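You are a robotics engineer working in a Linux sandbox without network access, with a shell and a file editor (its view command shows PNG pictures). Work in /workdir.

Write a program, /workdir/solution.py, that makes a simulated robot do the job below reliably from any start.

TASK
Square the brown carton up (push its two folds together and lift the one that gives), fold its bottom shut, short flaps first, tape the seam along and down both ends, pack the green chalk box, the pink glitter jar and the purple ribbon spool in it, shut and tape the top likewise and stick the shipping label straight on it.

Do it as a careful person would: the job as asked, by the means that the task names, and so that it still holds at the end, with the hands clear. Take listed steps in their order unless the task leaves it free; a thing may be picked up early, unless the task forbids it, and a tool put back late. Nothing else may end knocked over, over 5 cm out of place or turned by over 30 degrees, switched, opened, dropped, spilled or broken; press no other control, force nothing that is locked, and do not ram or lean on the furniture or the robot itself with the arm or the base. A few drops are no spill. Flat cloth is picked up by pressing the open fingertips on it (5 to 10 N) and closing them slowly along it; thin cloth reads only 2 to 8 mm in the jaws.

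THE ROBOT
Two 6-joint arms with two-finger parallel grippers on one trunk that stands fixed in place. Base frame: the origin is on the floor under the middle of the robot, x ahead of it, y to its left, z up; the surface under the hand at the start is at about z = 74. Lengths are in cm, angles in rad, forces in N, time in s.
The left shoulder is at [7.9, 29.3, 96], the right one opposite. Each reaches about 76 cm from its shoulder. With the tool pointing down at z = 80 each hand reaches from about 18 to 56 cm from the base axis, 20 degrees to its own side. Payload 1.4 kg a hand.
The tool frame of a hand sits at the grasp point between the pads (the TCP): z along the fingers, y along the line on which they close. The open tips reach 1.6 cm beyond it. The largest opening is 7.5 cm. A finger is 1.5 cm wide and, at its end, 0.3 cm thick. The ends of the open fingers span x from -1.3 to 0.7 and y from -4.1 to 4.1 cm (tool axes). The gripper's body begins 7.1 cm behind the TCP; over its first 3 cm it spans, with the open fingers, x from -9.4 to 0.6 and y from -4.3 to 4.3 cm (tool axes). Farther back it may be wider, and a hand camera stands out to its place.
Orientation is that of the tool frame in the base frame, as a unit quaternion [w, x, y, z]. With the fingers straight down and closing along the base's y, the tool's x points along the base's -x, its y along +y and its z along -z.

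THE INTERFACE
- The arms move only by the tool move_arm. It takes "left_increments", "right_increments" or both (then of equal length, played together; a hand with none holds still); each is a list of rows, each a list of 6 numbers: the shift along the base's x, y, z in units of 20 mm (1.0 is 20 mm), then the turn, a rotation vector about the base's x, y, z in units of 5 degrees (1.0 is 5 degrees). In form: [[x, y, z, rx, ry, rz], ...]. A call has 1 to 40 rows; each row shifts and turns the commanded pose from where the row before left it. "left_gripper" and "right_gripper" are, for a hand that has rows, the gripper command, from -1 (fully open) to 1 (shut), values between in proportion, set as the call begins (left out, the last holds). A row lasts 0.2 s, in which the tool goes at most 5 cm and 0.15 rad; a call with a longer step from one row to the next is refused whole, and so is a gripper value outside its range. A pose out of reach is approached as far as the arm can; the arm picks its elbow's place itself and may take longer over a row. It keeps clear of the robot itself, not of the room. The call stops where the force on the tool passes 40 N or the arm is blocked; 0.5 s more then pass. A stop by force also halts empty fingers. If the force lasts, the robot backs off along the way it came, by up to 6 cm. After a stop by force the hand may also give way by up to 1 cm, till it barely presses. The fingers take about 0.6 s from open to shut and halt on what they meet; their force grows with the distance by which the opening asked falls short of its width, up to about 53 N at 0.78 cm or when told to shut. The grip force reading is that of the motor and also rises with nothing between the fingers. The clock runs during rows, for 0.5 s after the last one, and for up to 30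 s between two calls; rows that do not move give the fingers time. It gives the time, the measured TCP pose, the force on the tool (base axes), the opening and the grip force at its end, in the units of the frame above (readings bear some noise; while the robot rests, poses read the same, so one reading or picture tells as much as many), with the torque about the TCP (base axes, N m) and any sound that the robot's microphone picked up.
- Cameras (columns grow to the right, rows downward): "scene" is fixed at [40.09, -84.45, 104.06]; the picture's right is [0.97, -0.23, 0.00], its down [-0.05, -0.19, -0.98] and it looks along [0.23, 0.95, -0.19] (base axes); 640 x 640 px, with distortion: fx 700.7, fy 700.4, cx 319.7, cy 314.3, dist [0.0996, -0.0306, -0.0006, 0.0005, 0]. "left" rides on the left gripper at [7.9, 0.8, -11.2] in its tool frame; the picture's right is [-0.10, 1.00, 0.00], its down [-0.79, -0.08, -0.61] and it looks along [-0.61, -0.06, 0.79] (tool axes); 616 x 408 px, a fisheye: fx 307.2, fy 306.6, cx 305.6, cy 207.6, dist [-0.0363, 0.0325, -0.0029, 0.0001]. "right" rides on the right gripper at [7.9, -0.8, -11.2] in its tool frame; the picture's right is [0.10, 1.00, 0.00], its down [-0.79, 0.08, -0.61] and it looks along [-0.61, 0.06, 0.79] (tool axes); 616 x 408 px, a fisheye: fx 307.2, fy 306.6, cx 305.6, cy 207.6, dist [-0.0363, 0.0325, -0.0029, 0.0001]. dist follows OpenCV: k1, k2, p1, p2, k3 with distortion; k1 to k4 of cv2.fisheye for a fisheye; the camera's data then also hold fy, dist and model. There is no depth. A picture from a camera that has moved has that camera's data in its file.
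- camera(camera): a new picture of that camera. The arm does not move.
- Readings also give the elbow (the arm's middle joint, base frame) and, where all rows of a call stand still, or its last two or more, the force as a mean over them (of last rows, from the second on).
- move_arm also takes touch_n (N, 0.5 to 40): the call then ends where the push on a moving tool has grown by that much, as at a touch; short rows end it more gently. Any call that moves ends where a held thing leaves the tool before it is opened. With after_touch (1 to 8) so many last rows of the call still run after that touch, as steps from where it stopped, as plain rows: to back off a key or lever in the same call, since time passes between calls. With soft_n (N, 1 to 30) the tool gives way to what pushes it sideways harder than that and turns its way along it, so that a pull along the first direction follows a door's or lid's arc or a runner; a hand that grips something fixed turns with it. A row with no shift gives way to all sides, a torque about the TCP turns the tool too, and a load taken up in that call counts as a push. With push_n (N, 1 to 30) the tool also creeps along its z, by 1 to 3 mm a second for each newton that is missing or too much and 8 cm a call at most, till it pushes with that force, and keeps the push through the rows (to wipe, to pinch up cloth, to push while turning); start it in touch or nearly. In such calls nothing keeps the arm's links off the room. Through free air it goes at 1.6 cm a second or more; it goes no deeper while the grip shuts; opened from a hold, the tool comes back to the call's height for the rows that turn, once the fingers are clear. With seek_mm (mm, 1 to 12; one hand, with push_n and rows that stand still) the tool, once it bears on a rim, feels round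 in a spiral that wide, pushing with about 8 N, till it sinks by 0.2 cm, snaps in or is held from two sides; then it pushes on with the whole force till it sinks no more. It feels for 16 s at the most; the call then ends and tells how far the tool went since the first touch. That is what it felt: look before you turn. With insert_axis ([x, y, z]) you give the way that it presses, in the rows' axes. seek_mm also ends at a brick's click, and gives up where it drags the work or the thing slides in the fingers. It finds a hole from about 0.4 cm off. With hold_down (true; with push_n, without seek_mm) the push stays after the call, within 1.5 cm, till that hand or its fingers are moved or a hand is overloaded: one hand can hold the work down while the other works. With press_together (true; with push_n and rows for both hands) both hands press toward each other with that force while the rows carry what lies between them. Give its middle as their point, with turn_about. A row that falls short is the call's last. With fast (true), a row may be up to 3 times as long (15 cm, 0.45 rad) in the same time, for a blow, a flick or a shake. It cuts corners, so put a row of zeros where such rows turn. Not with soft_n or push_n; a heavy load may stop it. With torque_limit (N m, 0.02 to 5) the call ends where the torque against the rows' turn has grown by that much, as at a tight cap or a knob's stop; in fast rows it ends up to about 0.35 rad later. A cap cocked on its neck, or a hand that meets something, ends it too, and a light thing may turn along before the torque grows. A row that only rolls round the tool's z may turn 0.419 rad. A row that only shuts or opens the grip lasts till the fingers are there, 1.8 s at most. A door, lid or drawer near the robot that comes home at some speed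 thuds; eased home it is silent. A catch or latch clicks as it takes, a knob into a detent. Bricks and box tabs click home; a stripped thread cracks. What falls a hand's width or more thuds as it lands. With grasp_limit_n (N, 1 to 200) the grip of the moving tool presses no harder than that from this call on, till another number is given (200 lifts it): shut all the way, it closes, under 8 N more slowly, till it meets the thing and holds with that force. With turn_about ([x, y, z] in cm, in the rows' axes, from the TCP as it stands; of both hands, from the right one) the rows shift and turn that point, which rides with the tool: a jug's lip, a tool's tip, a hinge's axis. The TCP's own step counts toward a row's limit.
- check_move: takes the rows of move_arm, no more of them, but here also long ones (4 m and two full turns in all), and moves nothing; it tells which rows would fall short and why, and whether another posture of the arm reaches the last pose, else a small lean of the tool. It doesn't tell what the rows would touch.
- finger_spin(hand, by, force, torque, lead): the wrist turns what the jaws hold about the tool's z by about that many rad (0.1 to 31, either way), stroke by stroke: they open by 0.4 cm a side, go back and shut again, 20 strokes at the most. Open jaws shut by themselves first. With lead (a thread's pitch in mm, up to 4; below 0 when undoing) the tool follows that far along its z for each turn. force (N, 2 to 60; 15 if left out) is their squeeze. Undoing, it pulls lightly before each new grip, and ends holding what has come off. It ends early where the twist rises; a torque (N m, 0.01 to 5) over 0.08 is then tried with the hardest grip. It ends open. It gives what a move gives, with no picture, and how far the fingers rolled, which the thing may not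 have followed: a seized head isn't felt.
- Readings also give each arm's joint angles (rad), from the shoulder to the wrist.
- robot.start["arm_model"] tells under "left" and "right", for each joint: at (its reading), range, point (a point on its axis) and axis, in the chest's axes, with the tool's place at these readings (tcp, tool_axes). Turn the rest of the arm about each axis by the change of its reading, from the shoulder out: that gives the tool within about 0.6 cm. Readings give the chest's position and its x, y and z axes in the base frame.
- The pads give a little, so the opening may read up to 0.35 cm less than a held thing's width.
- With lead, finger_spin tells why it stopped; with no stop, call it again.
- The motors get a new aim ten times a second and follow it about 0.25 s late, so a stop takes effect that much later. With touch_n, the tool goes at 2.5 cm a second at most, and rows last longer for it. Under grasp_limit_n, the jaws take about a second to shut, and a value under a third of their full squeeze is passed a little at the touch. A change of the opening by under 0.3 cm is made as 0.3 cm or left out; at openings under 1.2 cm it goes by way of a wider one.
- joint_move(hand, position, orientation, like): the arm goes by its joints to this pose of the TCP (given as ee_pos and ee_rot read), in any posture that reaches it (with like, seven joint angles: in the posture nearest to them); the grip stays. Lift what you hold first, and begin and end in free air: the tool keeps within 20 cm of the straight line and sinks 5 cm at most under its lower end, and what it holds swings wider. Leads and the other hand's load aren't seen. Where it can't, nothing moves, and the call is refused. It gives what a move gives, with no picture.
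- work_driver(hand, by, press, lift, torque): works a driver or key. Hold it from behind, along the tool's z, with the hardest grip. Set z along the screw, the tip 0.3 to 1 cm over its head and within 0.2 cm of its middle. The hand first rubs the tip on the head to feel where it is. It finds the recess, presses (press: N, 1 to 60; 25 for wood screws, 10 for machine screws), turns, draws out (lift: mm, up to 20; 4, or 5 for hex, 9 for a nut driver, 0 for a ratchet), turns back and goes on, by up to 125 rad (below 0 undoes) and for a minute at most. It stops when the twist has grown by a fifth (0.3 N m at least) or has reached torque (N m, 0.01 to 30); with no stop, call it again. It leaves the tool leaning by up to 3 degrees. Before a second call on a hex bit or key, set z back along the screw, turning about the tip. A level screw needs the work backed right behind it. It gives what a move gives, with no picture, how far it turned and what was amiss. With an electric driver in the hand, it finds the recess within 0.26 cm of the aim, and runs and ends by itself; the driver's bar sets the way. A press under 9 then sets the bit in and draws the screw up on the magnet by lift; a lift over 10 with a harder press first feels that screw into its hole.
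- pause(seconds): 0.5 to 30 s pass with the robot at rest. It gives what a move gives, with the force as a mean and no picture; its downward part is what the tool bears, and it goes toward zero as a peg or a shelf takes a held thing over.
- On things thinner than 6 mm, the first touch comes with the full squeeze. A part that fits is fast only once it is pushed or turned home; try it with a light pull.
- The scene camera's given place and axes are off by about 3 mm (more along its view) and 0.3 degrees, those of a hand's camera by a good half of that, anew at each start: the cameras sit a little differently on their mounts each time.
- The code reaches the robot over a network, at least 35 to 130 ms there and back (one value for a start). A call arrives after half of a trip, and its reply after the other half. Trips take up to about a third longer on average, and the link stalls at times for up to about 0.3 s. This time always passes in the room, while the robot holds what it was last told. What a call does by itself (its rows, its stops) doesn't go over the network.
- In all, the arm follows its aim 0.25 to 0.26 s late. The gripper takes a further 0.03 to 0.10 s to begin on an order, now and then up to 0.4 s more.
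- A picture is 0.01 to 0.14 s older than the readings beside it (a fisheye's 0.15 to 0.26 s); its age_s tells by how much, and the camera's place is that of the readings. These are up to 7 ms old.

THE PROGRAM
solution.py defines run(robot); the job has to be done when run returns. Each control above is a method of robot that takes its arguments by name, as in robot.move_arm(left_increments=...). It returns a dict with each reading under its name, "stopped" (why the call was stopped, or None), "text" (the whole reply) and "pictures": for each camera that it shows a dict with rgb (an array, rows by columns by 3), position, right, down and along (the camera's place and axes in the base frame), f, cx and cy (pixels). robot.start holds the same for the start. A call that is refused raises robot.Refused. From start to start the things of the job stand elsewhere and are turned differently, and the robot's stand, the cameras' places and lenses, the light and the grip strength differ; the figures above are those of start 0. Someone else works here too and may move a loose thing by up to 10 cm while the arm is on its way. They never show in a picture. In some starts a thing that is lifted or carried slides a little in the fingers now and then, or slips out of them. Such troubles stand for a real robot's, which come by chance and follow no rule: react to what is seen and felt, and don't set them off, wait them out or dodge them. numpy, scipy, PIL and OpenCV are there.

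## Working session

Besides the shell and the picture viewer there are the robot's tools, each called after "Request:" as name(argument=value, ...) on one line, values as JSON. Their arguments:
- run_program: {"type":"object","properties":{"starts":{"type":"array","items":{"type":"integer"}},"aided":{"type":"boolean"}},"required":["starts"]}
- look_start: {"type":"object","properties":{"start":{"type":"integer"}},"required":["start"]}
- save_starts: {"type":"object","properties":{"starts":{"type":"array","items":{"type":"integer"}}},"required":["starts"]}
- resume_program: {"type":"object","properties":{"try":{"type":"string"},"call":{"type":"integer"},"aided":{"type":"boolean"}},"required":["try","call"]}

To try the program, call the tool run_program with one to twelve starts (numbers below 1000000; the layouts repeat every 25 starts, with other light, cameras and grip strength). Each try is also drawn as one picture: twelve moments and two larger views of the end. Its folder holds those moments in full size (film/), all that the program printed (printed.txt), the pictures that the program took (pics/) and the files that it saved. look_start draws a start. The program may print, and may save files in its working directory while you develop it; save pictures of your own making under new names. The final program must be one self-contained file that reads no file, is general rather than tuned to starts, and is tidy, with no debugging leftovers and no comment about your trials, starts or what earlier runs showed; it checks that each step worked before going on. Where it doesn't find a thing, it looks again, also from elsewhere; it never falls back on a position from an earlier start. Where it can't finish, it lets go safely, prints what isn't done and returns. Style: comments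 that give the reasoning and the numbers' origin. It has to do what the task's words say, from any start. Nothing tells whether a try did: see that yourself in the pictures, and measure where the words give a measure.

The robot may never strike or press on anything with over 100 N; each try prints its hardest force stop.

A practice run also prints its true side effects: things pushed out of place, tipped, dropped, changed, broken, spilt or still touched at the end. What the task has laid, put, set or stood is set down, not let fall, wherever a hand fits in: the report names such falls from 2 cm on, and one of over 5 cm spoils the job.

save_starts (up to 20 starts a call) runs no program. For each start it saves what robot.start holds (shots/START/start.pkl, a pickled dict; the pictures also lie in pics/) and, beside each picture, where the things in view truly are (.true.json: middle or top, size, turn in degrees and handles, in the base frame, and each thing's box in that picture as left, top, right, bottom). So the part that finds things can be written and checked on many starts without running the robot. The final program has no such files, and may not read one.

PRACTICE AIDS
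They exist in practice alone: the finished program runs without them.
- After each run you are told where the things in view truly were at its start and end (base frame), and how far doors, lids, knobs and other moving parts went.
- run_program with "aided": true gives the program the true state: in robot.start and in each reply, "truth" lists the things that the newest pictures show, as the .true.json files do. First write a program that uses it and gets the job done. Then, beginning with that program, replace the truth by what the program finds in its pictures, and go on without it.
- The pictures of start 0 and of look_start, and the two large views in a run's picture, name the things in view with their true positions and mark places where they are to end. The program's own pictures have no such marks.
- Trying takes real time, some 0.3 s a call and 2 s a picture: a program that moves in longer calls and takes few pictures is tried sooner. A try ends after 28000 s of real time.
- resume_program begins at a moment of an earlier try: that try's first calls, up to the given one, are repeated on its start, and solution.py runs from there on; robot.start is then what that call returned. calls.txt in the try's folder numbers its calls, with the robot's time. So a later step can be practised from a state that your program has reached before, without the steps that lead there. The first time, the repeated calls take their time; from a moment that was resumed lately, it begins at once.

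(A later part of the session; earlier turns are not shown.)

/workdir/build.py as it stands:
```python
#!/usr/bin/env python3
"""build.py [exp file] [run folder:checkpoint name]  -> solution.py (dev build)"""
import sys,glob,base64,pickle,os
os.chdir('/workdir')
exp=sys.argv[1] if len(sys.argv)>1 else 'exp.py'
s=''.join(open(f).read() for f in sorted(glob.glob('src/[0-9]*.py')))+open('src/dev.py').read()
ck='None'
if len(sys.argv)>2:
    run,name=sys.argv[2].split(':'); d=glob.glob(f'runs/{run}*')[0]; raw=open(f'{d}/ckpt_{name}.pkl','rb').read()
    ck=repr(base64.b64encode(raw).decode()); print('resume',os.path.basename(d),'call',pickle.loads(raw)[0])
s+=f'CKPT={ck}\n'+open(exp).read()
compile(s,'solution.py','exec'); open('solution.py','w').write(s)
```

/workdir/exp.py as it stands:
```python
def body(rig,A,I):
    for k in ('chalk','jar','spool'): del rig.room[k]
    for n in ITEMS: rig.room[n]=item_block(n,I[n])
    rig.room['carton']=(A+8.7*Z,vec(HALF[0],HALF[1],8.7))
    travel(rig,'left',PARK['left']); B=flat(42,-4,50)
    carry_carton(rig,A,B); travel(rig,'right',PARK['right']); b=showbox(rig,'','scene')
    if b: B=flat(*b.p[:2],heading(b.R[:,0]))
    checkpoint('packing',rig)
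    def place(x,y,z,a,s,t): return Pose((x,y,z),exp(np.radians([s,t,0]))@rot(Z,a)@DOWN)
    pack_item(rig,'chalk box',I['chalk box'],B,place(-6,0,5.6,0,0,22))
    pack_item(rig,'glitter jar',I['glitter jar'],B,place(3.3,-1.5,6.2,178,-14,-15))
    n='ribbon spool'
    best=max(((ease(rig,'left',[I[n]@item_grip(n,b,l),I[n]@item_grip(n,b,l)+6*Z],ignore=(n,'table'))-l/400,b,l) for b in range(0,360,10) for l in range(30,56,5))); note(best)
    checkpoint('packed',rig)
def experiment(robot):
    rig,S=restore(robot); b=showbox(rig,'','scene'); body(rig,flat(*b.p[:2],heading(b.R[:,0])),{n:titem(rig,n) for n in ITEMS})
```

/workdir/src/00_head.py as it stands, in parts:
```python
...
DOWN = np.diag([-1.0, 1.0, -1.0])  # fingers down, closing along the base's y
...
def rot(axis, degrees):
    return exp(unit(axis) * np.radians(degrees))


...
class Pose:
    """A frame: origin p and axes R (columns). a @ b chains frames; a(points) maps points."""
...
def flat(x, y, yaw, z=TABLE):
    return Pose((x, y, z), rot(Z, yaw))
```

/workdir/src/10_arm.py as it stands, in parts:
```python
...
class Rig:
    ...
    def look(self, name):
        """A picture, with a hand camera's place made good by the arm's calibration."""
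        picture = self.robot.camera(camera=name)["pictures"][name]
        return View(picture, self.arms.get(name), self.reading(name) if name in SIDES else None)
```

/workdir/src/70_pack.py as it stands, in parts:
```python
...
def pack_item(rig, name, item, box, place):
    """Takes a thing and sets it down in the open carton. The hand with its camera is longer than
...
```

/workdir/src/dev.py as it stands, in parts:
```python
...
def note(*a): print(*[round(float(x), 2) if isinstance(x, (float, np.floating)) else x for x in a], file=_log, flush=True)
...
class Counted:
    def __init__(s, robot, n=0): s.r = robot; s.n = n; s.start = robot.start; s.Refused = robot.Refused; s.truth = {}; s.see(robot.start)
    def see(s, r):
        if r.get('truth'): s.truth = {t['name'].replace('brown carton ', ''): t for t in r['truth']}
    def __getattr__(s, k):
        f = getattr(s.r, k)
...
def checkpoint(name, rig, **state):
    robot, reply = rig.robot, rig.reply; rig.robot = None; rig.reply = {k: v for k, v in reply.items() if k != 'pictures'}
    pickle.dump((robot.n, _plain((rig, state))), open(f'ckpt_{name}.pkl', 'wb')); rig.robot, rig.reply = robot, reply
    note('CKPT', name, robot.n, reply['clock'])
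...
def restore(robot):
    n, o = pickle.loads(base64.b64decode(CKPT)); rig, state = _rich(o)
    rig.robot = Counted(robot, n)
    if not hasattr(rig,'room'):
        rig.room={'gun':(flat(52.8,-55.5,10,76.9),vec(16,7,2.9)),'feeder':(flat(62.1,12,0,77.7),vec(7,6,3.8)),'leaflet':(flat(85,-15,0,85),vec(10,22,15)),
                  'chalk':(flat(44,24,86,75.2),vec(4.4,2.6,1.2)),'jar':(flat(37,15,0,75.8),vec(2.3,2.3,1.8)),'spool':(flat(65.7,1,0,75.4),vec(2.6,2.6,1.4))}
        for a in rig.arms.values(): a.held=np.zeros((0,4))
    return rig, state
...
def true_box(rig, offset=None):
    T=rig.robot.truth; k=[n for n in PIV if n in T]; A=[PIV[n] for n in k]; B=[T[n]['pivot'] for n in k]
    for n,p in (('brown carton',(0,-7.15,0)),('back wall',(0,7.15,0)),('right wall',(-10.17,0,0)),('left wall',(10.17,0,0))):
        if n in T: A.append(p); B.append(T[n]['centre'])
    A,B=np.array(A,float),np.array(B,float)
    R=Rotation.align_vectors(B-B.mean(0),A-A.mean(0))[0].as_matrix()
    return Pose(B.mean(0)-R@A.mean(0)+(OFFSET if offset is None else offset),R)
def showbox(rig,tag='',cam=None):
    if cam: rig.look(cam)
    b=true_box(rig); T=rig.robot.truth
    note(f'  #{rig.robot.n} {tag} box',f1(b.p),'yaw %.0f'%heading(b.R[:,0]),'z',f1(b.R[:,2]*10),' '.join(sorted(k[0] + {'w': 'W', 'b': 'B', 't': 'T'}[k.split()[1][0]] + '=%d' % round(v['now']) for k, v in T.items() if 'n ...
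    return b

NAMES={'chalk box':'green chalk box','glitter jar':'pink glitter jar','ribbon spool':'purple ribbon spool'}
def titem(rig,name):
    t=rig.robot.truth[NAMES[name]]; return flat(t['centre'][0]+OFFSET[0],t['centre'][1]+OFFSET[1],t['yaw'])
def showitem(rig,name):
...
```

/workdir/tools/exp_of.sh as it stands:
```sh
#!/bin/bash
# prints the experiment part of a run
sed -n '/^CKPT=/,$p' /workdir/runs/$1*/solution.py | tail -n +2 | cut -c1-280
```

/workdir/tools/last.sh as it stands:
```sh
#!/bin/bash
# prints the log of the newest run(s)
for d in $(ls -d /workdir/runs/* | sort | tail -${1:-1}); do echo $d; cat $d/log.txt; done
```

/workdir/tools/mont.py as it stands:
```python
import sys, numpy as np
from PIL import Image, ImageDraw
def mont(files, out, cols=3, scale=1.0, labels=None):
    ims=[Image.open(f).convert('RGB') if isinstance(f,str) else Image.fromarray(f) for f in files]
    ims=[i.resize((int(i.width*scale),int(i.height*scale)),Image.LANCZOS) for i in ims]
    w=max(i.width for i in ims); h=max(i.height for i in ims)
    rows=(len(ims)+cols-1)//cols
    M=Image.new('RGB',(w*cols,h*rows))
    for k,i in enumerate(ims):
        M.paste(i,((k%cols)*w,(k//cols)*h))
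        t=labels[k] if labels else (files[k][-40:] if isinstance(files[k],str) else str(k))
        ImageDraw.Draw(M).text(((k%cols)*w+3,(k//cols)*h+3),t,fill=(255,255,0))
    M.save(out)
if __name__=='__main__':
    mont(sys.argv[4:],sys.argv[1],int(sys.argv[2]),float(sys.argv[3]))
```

```bash
cd /workdir && cat src/20_view.py src/30_calib.py
```

```text
# ---------------------------------------------------------------- pictures

class View:
    """A picture and its camera: projection both ways."""

    def __init__(self, picture, arm=None, reading=None):
        self.rgb = np.asarray(picture["rgb"])[..., :3]
        self.focal = vec(picture["f"], picture.get("fy", picture["f"]))
        self.centre = vec(picture["cx"], picture["cy"])
        self.dist = np.array(picture.get("dist", np.zeros(5)), float)
        self.fisheye = picture.get("model") == "fisheye"
        self.pose = Pose(picture["position"], np.column_stack([picture[k] for k in ("right", "down", "along")]))
        self.arm = arm
        if arm is not None:
            self.mount = reading.inv() @ self.pose
            self.q, self.flex = arm.read, arm.flex(arm.read, arm.push)
            self.pose = self.placed(arm.error)

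    def placed(self, error):
        return self.arm.true_pose(self.q, self.flex, error) @ self.mount

    def project(self, points, pose=None):
        pose = pose or self.pose
        local, k = (np.atleast_2d(points) - pose.p) @ pose.R, self.dist
        if self.fisheye:
            r = np.hypot(local[:, 0], local[:, 1]) + 1e-9
            t = np.minimum(np.arctan2(r, local[:, 2]), 1.6)
            xy = local[:, :2] * (t * np.polyval([k[3], k[2], k[1], k[0], 1], t * t) / r)[:, None]
        else:
            xy = np.clip(local[:, :2] / np.maximum(local[:, 2:], 1e-3), -1.2, 1.2)
            a, b = xy.T
            r2 = a * a + b * b
            xy = xy * np.polyval([k[4], k[1], k[0], 1], r2)[:, None] + np.column_stack(
                [2 * k[2] * a * b + k[3] * (r2 + 2 * a * a), k[2] * (r2 + 2 * b * b) + 2 * k[3] * a * b])
        return xy * self.focal + self.centre

    def rays(self, pixels):
        xy, k = (np.atleast_2d(pixels) - self.centre) / self.focal, self.dist
        if self.fisheye:
            t = r = np.hypot(xy[:, 0], xy[:, 1]) + 1e-9
            for _ in range(8):
                t = r / np.polyval([k[3], k[2], k[1], k[0], 1], t * t)
            local = np.column_stack([xy * (np.sin(t) / r)[:, None], np.cos(t)])
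        else:
            xy = cv2.undistortPoints(xy[:, None], np.eye(3), k)[:, 0]
            local = np.column_stack([xy, np.ones(len(xy))])
        return local / np.linalg.norm(local, axis=1)[:, None] @ self.pose.R.T

    def on_level(self, pixels, z):
        rays = self.rays(pixels)
        return self.pose.p + rays * ((z - self.pose.p[2]) / rays[:, 2])[:, None]

    def edges(self, channel, points, outward, along, reach, least):
        """For points on a model's edges: the pixel within reach px where channel drops most
        on the way out, the edge's normal in the picture, and whether the drop is over least."""
        pixels = self.project(points)
        tangent = self.project(points + 0.1 * along) - pixels
        normal = tangent[:, ::-1] * (1, -1) / (np.linalg.norm(tangent, axis=1)[:, None] + 1e-9)
        normal *= np.sign(((self.project(points + 0.1 * outward) - pixels) * normal).sum(1))[:, None]
        t = np.arange(-reach - 2, reach + 2.01, 0.5)
        track = pixels[:, None] + normal[:, None] * t[None, :, None]
        values = map_coordinates(channel, [track[..., 1], track[..., 0]], order=1, cval=np.nan)
        drop = np.nan_to_num(values[:, :-4] - values[:, 4:])
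        i, rows = np.clip(drop.argmax(1), 1, drop.shape[1] - 2), np.arange(len(points))
        a, b, c = drop[rows, i - 1], drop[rows, i], drop[rows, i + 1]
        offset = t[i + 2] + 0.5 * np.clip((a - c) / (2 * (a - 2 * b + c) - 1e-9), -1, 1)
        return pixels + normal * offset[:, None], normal, b > least

    def brown(self):
        """Red less blue: high on card, about nil on the grey table and on the card's dark edges."""
        rgb = self.rgb.astype(np.float32)
        return gaussian_filter(rgb[..., 0] - rgb[..., 2], 0.7)


def sample_edges(segments, spacing=0.7):
    """(start, end, outward) segments as points with their outward and along directions."""
    points, outward, along = [], [], []
    for a, b, out in segments:
        a, b = np.asarray(a, float), np.asarray(b, float)
        for t in np.linspace(0, 1, int(np.linalg.norm(b - a) / spacing) + 2):
            points.append(a + t * (b - a))
            outward.append(out)
            along.append(unit(b - a))
    return np.array(points), np.array(outward, float), np.array(along)


# ---------------------------------------------------------------- the flat carton
# Frame: origin on the table under its middle, x from the raised fold (where the long wall
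# lies on top) to the low fold, y along the folds. Sizes are fitted to its outline in pictures.

def flat_outline(slots):
    """Edges of the flat carton's upper face, which slopes from 1.25 cm to 0.76 at the low fold."""
    segments = [((-17, -4.5, 1.25), (-17, 4.5, 1.25), -X), ((17, -4.2, 0.76), (17, 4.2, 0.76), X)]
    for g in (1, -1):
        segments += [((-16.2, 12.12 * g, 1.25), (2.2, 12.12 * g, 1.25), g * Y),
                     ((3.8, 11.8 * g, 1.23), (16.1, 11.8 * g, 0.79), g * Y),
                     ((-16.67, 5.6 * g, 1.25), (-16.67, 11.6 * g, 1.25), -X),
                     ((16.62, 5.4 * g, 0.77), (16.62, 11.3 * g, 0.77), X)]
        if slots:
            segments += [((2.65, 5.8 * g, 1.25), (2.65, 11.2 * g, 1.25), X),
                         ((3.28, 5.8 * g, 1.24), (3.28, 11.2 * g, 1.24), -X)]
    return sample_edges(segments)


def match_flat(view, carton):
    """Finds the flat carton's outline in one picture, letting the camera move freely about the
    tool. Returns model points, their pixels and the edges' normals, or None."""
    channel, first = view.brown(), view.pose
    pivot, move = first(vec(0, 0, 13)), np.zeros(6)

    def moved(m):
        return first.turned(exp(m[3:]), pivot) + m[:3]

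    for reach in (35, 20, 10, 4, 2.5, 2):
        points, outward, along = flat_outline(reach < 5)
        view.pose = moved(move)
        pixels, normals, ok = view.edges(channel, carton(points), outward @ carton.R.T, along @ carton.R.T, reach, 12)
        view.pose = first
        if ok.sum() < 40:
            return None
        points, pixels, normals = points[ok], pixels[ok], normals[ok]

        def misses(m):
            off = ((view.project(carton(points), moved(m)) - pixels) * normals).sum(1)
            return np.r_[off, m[:3] * 0.3, m[3:] * 3]

        move = least_squares(misses, move, loss="cauchy", f_scale=max(0.5, reach / 5), max_nfev=12).x
    close = np.abs(misses(move)[:-6]) < 1.0
    return (points[close], pixels[close], normals[close]) if close.sum() > 90 else None


def calibrate(rig, carton, matches):
    """Fits both arms' errors and the carton's place to all pictures of it at once."""
    # How far each unknown is expected to be off: joint zeros, hand mount, the arm's foot;
    # then the fixed camera (3 mm and 0.3 degrees by its data sheet).
    arm_spread = np.r_[np.radians([1, 1.5, 1.5, 3, 2, 2]), [0.3] * 3, np.radians([0.5] * 3), [0.25] * 3]
    spread = np.r_[arm_spread, arm_spread, [0.3] * 3, np.radians([0.3] * 3)]

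    def misses(u):
        e, place, out = u[:36] * spread, flat(*u[36:]), [u[:36] * 2.5]
        for view, (points, pixels, normals) in matches:
            if view.arm is None:
                pose = view.pose @ Pose(e[30:33], exp(e[33:]))
            else:
                pose = view.placed(e[:15] if view.arm.side == "left" else e[15:30])
            out.append(((view.project(place(points), pose) - pixels) * normals).sum(1) * 0.5)
        return np.concatenate(out)

    u = np.r_[rig.arms["left"].error, rig.arms["right"].error, np.zeros(6)] / spread
    u = least_squares(misses, np.r_[u, carton.p[:2], heading(carton.R[:, 0])], max_nfev=10).x
    for side, error in zip(SIDES, (u[:30] * spread[:30]).reshape(2, 15)):
        arm = rig.arms[side]
        q = arm.joints(arm.aim)[0]
        arm.error = error
        arm.aim = arm.true_pose(q, arm.flex(q, arm.push))
    return flat(*u[36:]), np.median(np.abs(misses(u)[36:])) * 2


PARK = {side: Pose((27, 52 * g, 99), rot(Y, -20) @ DOWN) for side, g in SIDES.items()}
GAZE = unit((-0.42, 0, 0.9))  # a line of sight (tool axes) that passes clear over the fingers


def survey_poses(rig, side, target, count):
    """Poses that look at target with the joints as differently set as can be."""
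    random, found = np.random.default_rng(1), []
    for _ in range(6000):
        ray = unit(vec(random.uniform(-0.5, 0.9), random.uniform(-0.9, 0.9), -1))
        eye = target - ray * random.uniform(27, 42)
        R = axes(ray, x=rot(Z, random.uniform(-110, 110)) @ -X) @ axes(GAZE, x=X).T
        pose = tip_at(eye, R, CAMERA)
        hand = pose([(0, 0, 2), (-10, 0, -6), CAMERA])
        if hand[:, 0].min() < 23 or hand[:, 0].max() > 58 or hand[:, 2].min() < 86:
            continue
        q, margin = inverse(side, pose)
        if margin > 0.15:
            found.append((q, pose))
        if len(found) == 150:
            break
    chosen = found[:1]
    while 0 < len(chosen) < min(count, len(found)):
        chosen.append(max(found, key=lambda a: min(np.linalg.norm((a[0] - b[0]) * (2, 1, 1, 1, 1, 0.6)) for b in chosen)))
    order, q = [], rig.arms[side].read
    while chosen:
        q, pose = chosen.pop(int(np.argmin([np.abs(a[0] - q).max() for a in chosen])))
        order.append(pose)
    return order


def survey(rig, carton):
    matches = []
    scene = rig.look("scene")
    rig.play({side: rig.swing(side, PARK[side]) for side in SIDES})
    scene = rig.look("scene")
    match = match_flat(scene, carton)
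    if match:
        matches.append((scene, match))
    for side in ("right", "left"):
        for pose in survey_poses(rig, side, carton.p, 8):
            path = rig.swing(side, pose)
            if min(p(TIP)[2] for p in path) < 84:
                continue
            rig.play({side: path}, rest=2)
            view = rig.look(side)
            match = match_flat(view, carton)
            if match:
                matches.append((view, match))
        rig.play({side: rig.swing(side, PARK[side])})
    carton, miss = calibrate(rig, carton, matches)
    note("calibrated", len(matches), miss, carton.p, heading(carton.R[:, 0]), [np.r_[np.degrees(a.error[:6]), a.error[6:9], a.error[12:]] for a in rig.arms.values()])
    return carton
```

```bash
cd /workdir && ./build.py exp.py 057:upright
```

```text
resume 057_start8 call 205
```

Request:
resume_program(try="057_start8", call=205, aided=true)

```text
start 8: the program ran to its end; ended at 511 s after 44 calls; force stops 0; side effects: prize carton back top is still touched; prize carton front top is still touched; green chalk box was let fall 4 cm into its place; picture: runs/059_start8/film.png
truly, at the start (base frame, cm): brown carton middle [47.0, -15.0, 74.2], turned -90.0 degrees; green chalk box middle [43.2, 24.5, 75.2], turned 86.0 degrees; brown carton inside top [42.5, -15.0, 81.3], turned -90.0 degrees; pink glitter jar middle [36.2, 15.4, 75.8], turned -156.0 degrees; purple ribbon spool middle [64.9, 1.5, 75.4], turned -24.0 degrees; shipping label middle [58.8, 12.5, 81.5], turned -90.0 degrees; brown carton left bottom flap middle [38.8, -12.0, 74.8], turned to 0.0 degrees (shut 90.0, open 0.0); brown carton front bottom flap middle [38.4, -15.0, 74.2], turned to 0.0 degrees (shut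 90.0, open 0.0); brown carton left wall middle [47.0, -12.0, 74.8], turned to 2.0 degrees (shut 90.0, open 0.0); brown carton back bottom flap middle [38.4, -29.0, 75.1], turned to 0.0 degrees (shut 90.0, open 0.0); brown carton back wall middle [47.0, -29.0, 75.1], turned to 178.0 degrees (shut 90.0, open 0.0); brown carton left top flap middle [55.2, -12.0, 74.8], turned to 0.0 degrees (shut 90.0, open 0.0); label feeder middle [62.1, 12.5, 77.7], turned -90.0 degrees; brown carton front top flap middle [55.6, -15.0, 74.2], turned to 0.0 degrees (shut 90.0, open 0.0); brown carton back top flap middle [55.6, -29.0, 75.1], turned to 0.0 degrees (shut 90.0, open 0.0)
truly, at the end (base frame, cm): brown carton middle [50.2, -10.1, 79.2], turned -117.0 degrees; green chalk box middle [42.7, -10.6, 77.3], turned 155.0 degrees; brown carton inside top [43.8, -6.8, 74.8], turned -117.0 degrees; purple ribbon spool middle [64.9, 1.5, 75.4], turned -24.0 degrees; shipping label middle [58.8, 12.5, 81.5], turned -90.0 degrees; brown carton front top flap middle [50.3, -10.1, 87.9], turned to -2.3 degrees (shut 90.0, open 0.0); brown carton front bottom flap middle [47.0, -8.4, 74.2], turned to 90.1 degrees (shut 90.0, open 0.0); brown carton right bottom flap middle [40.5, -12.9, 74.6], turned to 89.8 degrees (shut 90.0, open 0.0); brown carton right wall middle [39.0, -16.2, 79.2], turned to 87.3 degrees (shut 90.0, open 0.0); brown carton back bottom flap middle [40.3, -5.8, 74.2], turned to 90.0 degrees (shut 90.0, open 0.0); brown carton left bottom flap middle [46.8, -1.3, 74.6], turned to 89.8 degrees (shut 90.0, open 0.0); brown carton back wall middle [37.1, -4.1, 79.2], turned to 92.7 degrees (shut 90.0, open 0.0); brown carton right top flap middle [39.0, -16.2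, 87.5], turned to -0.0 degrees (shut 90.0, open 0.0); brown carton left wall middle [48.2, 2.0, 79.2], turned to 87.3 degrees (shut 90.0, open 0.0); brown carton left top flap middle [48.1, 1.6, 87.5], turned to 6.2 degrees (shut 90.0, open 0.0); brown carton back top flap middle [36.9, -4.0, 87.9], turned to -3.5 degrees (shut 90.0, open 0.0)
truly, parts that move: brown carton left bottom flap turns from 90 (shut) to 0 (open) degrees: 0 at the start, 0 to 89.9 on the way, 89.8 at the end; brown carton front bottom flap turns from 90 (shut) to 0 (open) degrees: 0 at the start, 0 to 90.2 on the way, 90.1 at the end; brown carton left wall turns from 90 (shut) to 0 (open) degrees: 2 at the start, 2 to 87.3 on the way, 87.3 at the end; brown carton back bottom flap turns from 90 (shut) to 0 (open) degrees: 0 at the start, 0 to 90.1 on the way, 90 at the end; brown carton back wall turns from 90 (shut) to 0 (open) degrees: 178 at the start, 92.7 to 178 on the way, 92.7 at the end; brown carton left top flap turns from 90 (shut) to 0 (open) degrees: 0 at the start, 0 to 6.2 on the way, 6.2 at the end; brown carton front top flap turns from 90 (shut) to 0 (open) degrees: 0 at the start, -2.3 to 1.1 on the way, -2.3 at the end; brown carton back top flap turns from 90 (shut) to 0 (open) degrees: 0 at the start, -3.5 to 2 on the way, -3.5 at the end
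solution.py:1150: UserWarning: Optimal rotation is not uniquely or poorly defined for the given sets of vectors.
  R=Rotation.align_vectors(B-B.mean(0),A-A.mean(0))[0].as_matrix()
```

```bash
cd /workdir && tools/last.sh
```

```text
/workdir/runs/059_start8
  #206  box 48.6 -13.7 79.2 yaw 131 z 0.0 0.0 10.0 bB=90 bT=1 fT=1 lB=90 lT=6 rB=90 rT=0 rW=87
carry ease 0.44
#211 pinch r tip 46.7 -22.6 87.2 lag 0.2 -0.2 -0.4 (0 0 0) F (1 0 2) g 0.26
  #211  box 48.4 -13.6 79.2 yaw 132 z 0.0 0.0 10.0 bB=90 bT=0 fB=90 fT=1 lT=6 rB=90 rT=0 rW=87
  #212  box 42.0 -3.9 79.3 yaw 52 z 0.1 -0.0 10.0 bB=90 bT=0 fB=90 fT=1 lT=6 rB=90 rT=0 rW=87
  #216  box 46.8 -11.9 85.4 yaw -22 z -3.6 -7.8 -5.1 rT=0
CKPT packing 216 439.9
chalk box 1.59 [-0.17  0.   -0.98]
#223 chalk box l tip 44.4 26.2 74.5 lag 0.3 -0.0 -0.3 (0 0 0) F (0 -1 2) g 2.37
#226 over l tip 40.4 -10.0 91.8 lag -1.1 0.4 -0.4 (2 1 0) F (3 -1 1) g 2.37
  #226  box 42.0 -3.9 79.2 yaw 52 z 0.0 -0.0 10.0 bB=90 bT=0 fB=90 fT=1 lT=6 rB=90 rT=0 rW=87
#230 in l tip 41.4 -9.8 78.9 lag 0.0 0.4 0.8 (1 0 0) F (-3 4 5) g 2.37
  #230  box 44.6 -7.2 79.2 yaw 64 z -0.0 -0.0 10.0 bB=90 bT=2 fB=90 fT=-2 lB=90 rB=90 rT=0 rW=87
    chalk box in box -3.3 -0.6 7.1 tilt 104 in hand -2.8 -0.2 -0.2
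  #232  box 44.6 -7.2 79.2 yaw 64 z 0.0 0.0 10.0 bB=90 bT=1 fB=90 fT=-1 lT=6 rB=90 rT=0 rW=87
    chalk box in box -3.5 -0.7 3.3 tilt 90 in hand 3.3 5.5 16.7
glitter jar 1.59 [-0.17  0.   -0.98]
#239 glitter jar l tip 36.8 14.7 75.8 lag -0.0 -0.2 -0.1 (0 0 0) F (1 -1 1) g 4.5
  !! margin 240 left -0.69 [ 0.77  1.02  0.45  1.42  1.46 -2.74]
  !! margin 242 left -0.69 [ 0.78  1.1   0.35  1.43  1.46 -2.74]
#243 over l tip 48.9 -11.7 92.2 lag -0.6 3.3 -0.4 (-7 13 37) F (4 -4 2) g 4.5
  #243  box 44.6 -7.2 79.2 yaw 64 z 0.0 0.0 10.0 bB=90 bT=1 fB=90 fT=-1 lT=6 rB=90 rT=0 rW=87
  !! margin 246 left -0.69 [ 0.78  1.15  0.35  1.39  1.46 -2.74]
#247 in l tip 49.1 -11.1 82.7 lag -0.4 3.9 4.0 (-1 16 38) F (-2 2 0) g 4.5
  #247  box 44.7 -7.5 79.2 yaw 65 z -0.0 -0.0 10.0 bB=90 bT=-1 fB=90 fT=-1 lB=90 lT=6 rB=90 rT=0 rW=87
    glitter jar in box -1.8 -3.7 8.4 tilt 16 in hand -1.7 -1.0 1.6
  !! margin 247 left -0.68 [ 0.78  1.12  0.94  0.82  1.46 -2.74]
  !! margin 248 left -0.69 [ 0.78  1.06  0.81  1.01  1.46 -2.74]
  #249  box 44.4 -7.5 79.2 yaw 64 z 0.0 0.0 10.0 bB=90 fB=90 fT=-2 lB=90 lT=6 rB=90 rT=0 rW=87
    glitter jar in box 0.3 -4.0 2.6 tilt 88 in hand -0.2 -3.1 4.8
(np.float64(-0.1301135616417312), 200, 45)
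CKPT packed 249 511.1
```

```bash
cd /workdir && python3 - <<'E'
import re
s=open('src/dev.py').read()
s=s.replace("""        if r.get('truth'): s.truth = {t['name'].replace('brown carton ', ''): t for t in r['truth']}""","""        if r.get('truth'):
            s.truth = {t['name'].replace('brown carton ', ''): t for t in r['truth']}; s.ever.update(s.truth)""").replace("s.truth = {}; s.see(robot.start)","s.truth = {}; s.ever = {}; s.see(robot.start)")
s=s.replace("""    A,B=np.array(A,float),np.array(B,float)
""","""    A,B=np.array(A,float),np.array(B,float)
    if len(A)<3 or np.linalg.svd(A-A.mean(0))[1][1]<1: note('   (box not in view)'); return Pose()
""").replace("t=rig.robot.truth[NAMES[name]]; return","t=rig.robot.ever[NAMES[name]]; return")
open('src/dev.py','w').write(s)
E
cat > exp.py <<'E'
def body(rig,I):
    B=flat(42,-3.9,52)
    def place(x,y,z,a,s,t): return Pose((x,y,z),exp(np.radians([s,t,0]))@rot(Z,a)@DOWN)
    rig.look('left'); showbox(rig)
    pack_item(rig,'chalk box',I['chalk box'],B,place(-6,0,5.0,0,0,22))
    pack_item(rig,'glitter jar',I['glitter jar'],B,place(3.3,-1.5,6.2,178,-14,-15))
    checkpoint('packed',rig)
def experiment(robot):
    rig,S=restore(robot); body(rig,{'chalk box':flat(44,24.05,86),'glitter jar':flat(37,14.95,0)})
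E
./build.py exp.py 059:packing
```

```text
resume 059_start8 call 216
```

Request:
resume_program(try="059_start8", call=216, aided=true)

```text
start 8: the program ran to its end; ended at 506 s after 33 calls; force stops 0; side effects: none; picture: runs/060_start8/film.png
truly, at the start (base frame, cm): brown carton middle [47.0, -15.0, 74.2], turned -90.0 degrees; green chalk box middle [43.2, 24.5, 75.2], turned 86.0 degrees; brown carton inside top [42.5, -15.0, 81.3], turned -90.0 degrees; pink glitter jar middle [36.2, 15.4, 75.8], turned -156.0 degrees; purple ribbon spool middle [64.9, 1.5, 75.4], turned -24.0 degrees; shipping label middle [58.8, 12.5, 81.5], turned -90.0 degrees; brown carton left bottom flap middle [38.8, -12.0, 74.8], turned to 0.0 degrees (shut 90.0, open 0.0); brown carton front bottom flap middle [38.4, -15.0, 74.2], turned to 0.0 degrees (shut 90.0, open 0.0); brown carton left wall middle [47.0, -12.0, 74.8], turned to 2.0 degrees (shut 90.0, open 0.0); brown carton back bottom flap middle [38.4, -29.0, 75.1], turned to 0.0 degrees (shut 90.0, open 0.0); brown carton back wall middle [47.0, -29.0, 75.1], turned to 178.0 degrees (shut 90.0, open 0.0); brown carton left top flap middle [55.2, -12.0, 74.8], turned to 0.0 degrees (shut 90.0, open 0.0); label feeder middle [62.1, 12.5, 77.7], turned -90.0 degrees; brown carton front top flap middle [55.6, -15.0, 74.2], turned to 0.0 degrees (shut 90.0, open 0.0); brown carton back top flap middle [55.6, -29.0, 75.1], turned to 0.0 degrees (shut 90.0, open 0.0)
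truly, at the end (base frame, cm): brown carton middle [47.0, -7.8, 79.2], turned -129.0 degrees; green chalk box middle [38.7, -7.4, 75.9], turned -122.0 degrees; pink glitter jar middle [43.7, -2.5, 76.4], turned 55.0 degrees; purple ribbon spool middle [64.9, 1.5, 75.4], turned -24.0 degrees; shipping label middle [58.8, 12.5, 81.5], turned -90.0 degrees; brown carton front top flap middle [47.0, -7.8, 87.9], turned to -0.5 degrees (shut 90.0, open 0.0); brown carton left top flap middle [47.4, 4.1, 87.5], turned to 6.2 degrees (shut 90.0, open 0.0); brown carton back top flap middle [35.4, 0.8, 87.9], turned to -0.3 degrees (shut 90.0, open 0.0); brown carton right top flap middle [34.8, -11.4, 87.5], turned to -0.0 degrees (shut 90.0, open 0.0); brown carton left wall middle [47.6, 4.4, 79.2], turned to 87.3 degrees (shut 90.0, open 0.0); brown carton back wall middle [35.4, 0.8, 79.2], turned to 92.7 degrees (shut 90.0, open 0.0); brown carton right wall middle [34.8, -11.4, 79.2], turned to 87.3 degrees (shut 90.0, open 0.0); brown carton left bottom flap middle [45.5, 1.5, 74.6], turned to 89.8 degrees (shut 90.0, open 0.0); brown carton front bottom flap middle [44.2, -5.5, 74.2], turned to 90.2 degrees (shut 90.0, open 0.0); brown carton back bottom flap middle [38.2, -1.5, 74.2], turned to 90.0 degrees (shut 90.0, open 0.0); brown carton right bottom flap middle [36.9, -8.5, 74.6], turned to 89.8 degrees (shut 90.0, open 0.0)
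truly, parts that move: brown carton left bottom flap turns from 90 (shut) to 0 (open) degrees: 0 at the start, 0 to 89.9 on the way, 89.8 at the end; brown carton front bottom flap turns from 90 (shut) to 0 (open) degrees: 0 at the start, 0 to 90.2 on the way, 90.2 at the end; brown carton left wall turns from 90 (shut) to 0 (open) degrees: 2 at the start, 2 to 87.3 on the way, 87.3 at the end; brown carton back bottom flap turns from 90 (shut) to 0 (open) degrees: 0 at the start, 0 to 90.1 on the way, 90 at the end; brown carton back wall turns from 90 (shut) to 0 (open) degrees: 178 at the start, 92.7 to 178 on the way, 92.7 at the end; brown carton left top flap turns from 90 (shut) to 0 (open) degrees: 0 at the start, 0 to 6.2 on the way, 6.2 at the end; brown carton front top flap turns from 90 (shut) to 0 (open) degrees: 0 at the start, -0.5 to 1.1 on the way, -0.5 at the end; brown carton back top flap turns from 90 (shut) to 0 (open) degrees: 0 at the start, -0.4 to 1.1 on the way, -0.3 at the end
```

```bash
cd /workdir && tools/last.sh
```

```text
/workdir/runs/060_start8
   (box not in view)
  #217  box 0.0 0.0 0.0 yaw 0 z 0.0 0.0 10.0 rT=0
chalk box 1.59 [-0.17  0.   -0.98]
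#224 chalk box l tip 44.7 26.2 74.8 lag 0.5 -0.0 0.0 (0 -1 -1) F (0 0 1) g 5.34
#227 over l tip 37.2 -8.7 91.1 lag -0.9 0.5 -0.4 (2 2 -1) F (-10 8 -3) g 5.34
  #227  box 42.0 -3.9 79.2 yaw 52 z 0.0 -0.0 10.0 bB=90 bT=0 fB=90 fT=1 lT=6 rB=90 rT=0 rW=87
#231 in l tip 38.7 -9.5 78.8 lag 0.7 -0.5 1.4 (-1 -1 0) F (2 -1 1) g 5.33
  #231  box 42.0 -3.9 79.2 yaw 52 z 0.0 -0.0 10.0 bB=90 bT=0 fB=90 fT=0 lB=90 rB=90 rT=0 rW=87
    chalk box in box -3.9 -0.4 3.7 tilt 31 in hand -2.9 0.4 1.7
  #233  box 42.0 -3.9 79.2 yaw 52 z 0.0 -0.0 10.0 bB=90 bT=0 fB=90 fT=0 lT=6 rB=90 rT=0 rW=87
    chalk box in box -4.6 -0.5 1.9 tilt 0 in hand -9.0 1.9 17.5
glitter jar 1.59 [ 0.16  0.06 -0.98]
#240 glitter jar l tip 36.7 14.8 75.8 lag -0.1 -0.1 -0.2 (0 0 0) F (1 -1 4) g 4.49
#243 over l tip 45.2 -2.4 92.5 lag -0.5 -0.2 -0.2 (-1 0 -1) F (1 -1 1) g 4.49
  #243  box 42.0 -4.0 79.2 yaw 52 z -0.0 0.0 10.0 bB=90 bT=0 fB=90 fT=0 lB=90 lT=6 rT=0 rW=87
#247 in l tip 45.8 -2.8 78.6 lag 0.1 -0.5 -0.0 (0 0 0) F (1 -1 2) g 4.49
  #247  box 42.0 -4.0 79.2 yaw 52 z 0.0 -0.0 10.0 bB=90 bT=0 fB=90 fT=0 lB=90 lT=6 rB=90 rW=87
    glitter jar in box 2.2 -1.3 4.1 tilt 29 in hand -1.3 -1.0 1.6
  #249  box 42.0 -4.0 79.2 yaw 52 z -0.0 0.0 10.0 bB=90 bT=0 fB=90 fT=0 lB=90 lT=6 rT=0 rW=87
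    glitter jar in box 2.3 -1.3 2.4 tilt 8 in hand -6.1 -4.3 17.9
CKPT packed 249 505.7
```

```bash
cd /workdir; tools/exp_of.sh 046; tools/exp_of.sh 045; tools/exp_of.sh 057;  tools/exp_of.sh 042
```

```text
def experiment(robot):
    rig,S=restore(robot); r='right'
    b=showbox(rig,'','scene'); L=flat(*b.p[:2],heading(b.R[:,0]),91.38)
    rig.room['carton']=(L+-8.7*Z,vec(HALF[0],HALF[1],8.7))
    home=flat(51.9+0.9,-55.1-0.4,10,76.9)@Pose((14.15,-5.05,0))
    stage=flat(44,-52,60,76.9)@Pose((14.15,-5.05,0))
    take_gun(rig,home,CARRY_GRIP); lay_gun(rig,stage,CARRY_GRIP)
    take_gun(rig,stage,WORK_GRIP)
    travel(rig,r,L@upright_gun(-15,-5.5,-10)@WORK_GRIP,rest=2,speed=2.2); st(rig,'beside'); shot(rig,'scene'); note(rig.robot.truth.get('blue tape gun')); shot(rig,r)
    checkpoint('gun',rig,L=L,home=home,stage=stage)
    tape_seam(rig,L,WORK_GRIP)
    rig.play({"left": [rig.aim("left")] * 2}, pushes={"left": NO_PUSH}); rig.shift('left',5*Z); showbox(rig)
    lay_gun(rig,stage,WORK_GRIP)
    checkpoint('taped',rig,L=L,home=home,stage=stage)
    shot(rig,'scene')
    travel(rig,'left',vantage(rig,'left',L(vec(6,0,-2)),L.R@vec(-1,0,-0.8),26),gap=7.5,rest=2); shot(rig,'left','L')
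    travel(rig,'left',PARK['left'])
    travel(rig,'right',vantage(rig,'right',L(vec(-7,0,-2)),L.R@vec(0.8,-0.6,-0.7),24),gap=7.5,rest=2); shot(rig,'right','R')
def experiment(robot):
    rig,S=restore(robot)
    b=showbox(rig,'short','scene')
    travel(rig,'right',PARK['right'])
    for g in (-1,1):
        crease_long(rig,flat(*b.p[:2],heading(b.R[:,0]),91.2),g)
        b=showbox(rig,'long','scene')
    hold_shut(rig,flat(*b.p[:2],heading(b.R[:,0]),91.2))
    b=showbox(rig,'held','scene')
    checkpoint('long',rig)
def experiment(robot):
    rig,S=restore(robot); W=flat(48,-14,132)
    for k in range(2):
        b=showbox(rig,'','scene'); A=flat(*b.p[:2],heading(b.R[:,0]),b.p[2])
        if b.R[2,2]<-0.9:
            rig.room['carton']=(A+-3.4*Z,vec(HALF[0],HALF[1],8.7))
            quarter_turn(rig,A,W@Pose((0,-3,0)),(4.5,-0.5),(-HALF[1],-OPEN_HALF))
        elif b.R[2,2]<0.9:
            rig.room['carton']=(A@Pose((0,3.4,0)),vec(HALF[0],8.7,HALF[1]))
            checkpoint('lying',rig,**S)
            quarter_turn(rig,A,W,(4.0,0.3),(-HALF[2],-HALF[1]))
    showbox(rig,'','scene')
    checkpoint('upright',rig,**S)
def experiment(robot):
    rig,S=restore(robot)
    b=showbox(rig,'stood','scene')
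    fold_short(rig,flat(*b.p[:2],heading(b.R[:,0]),91.2))
    b=showbox(rig,'short','scene')
    checkpoint('short',rig)
    fold_long(rig,flat(*b.p[:2],heading(b.R[:,0]),91.2))
    b=showbox(rig,'long','scene')
    checkpoint('long',rig)
```

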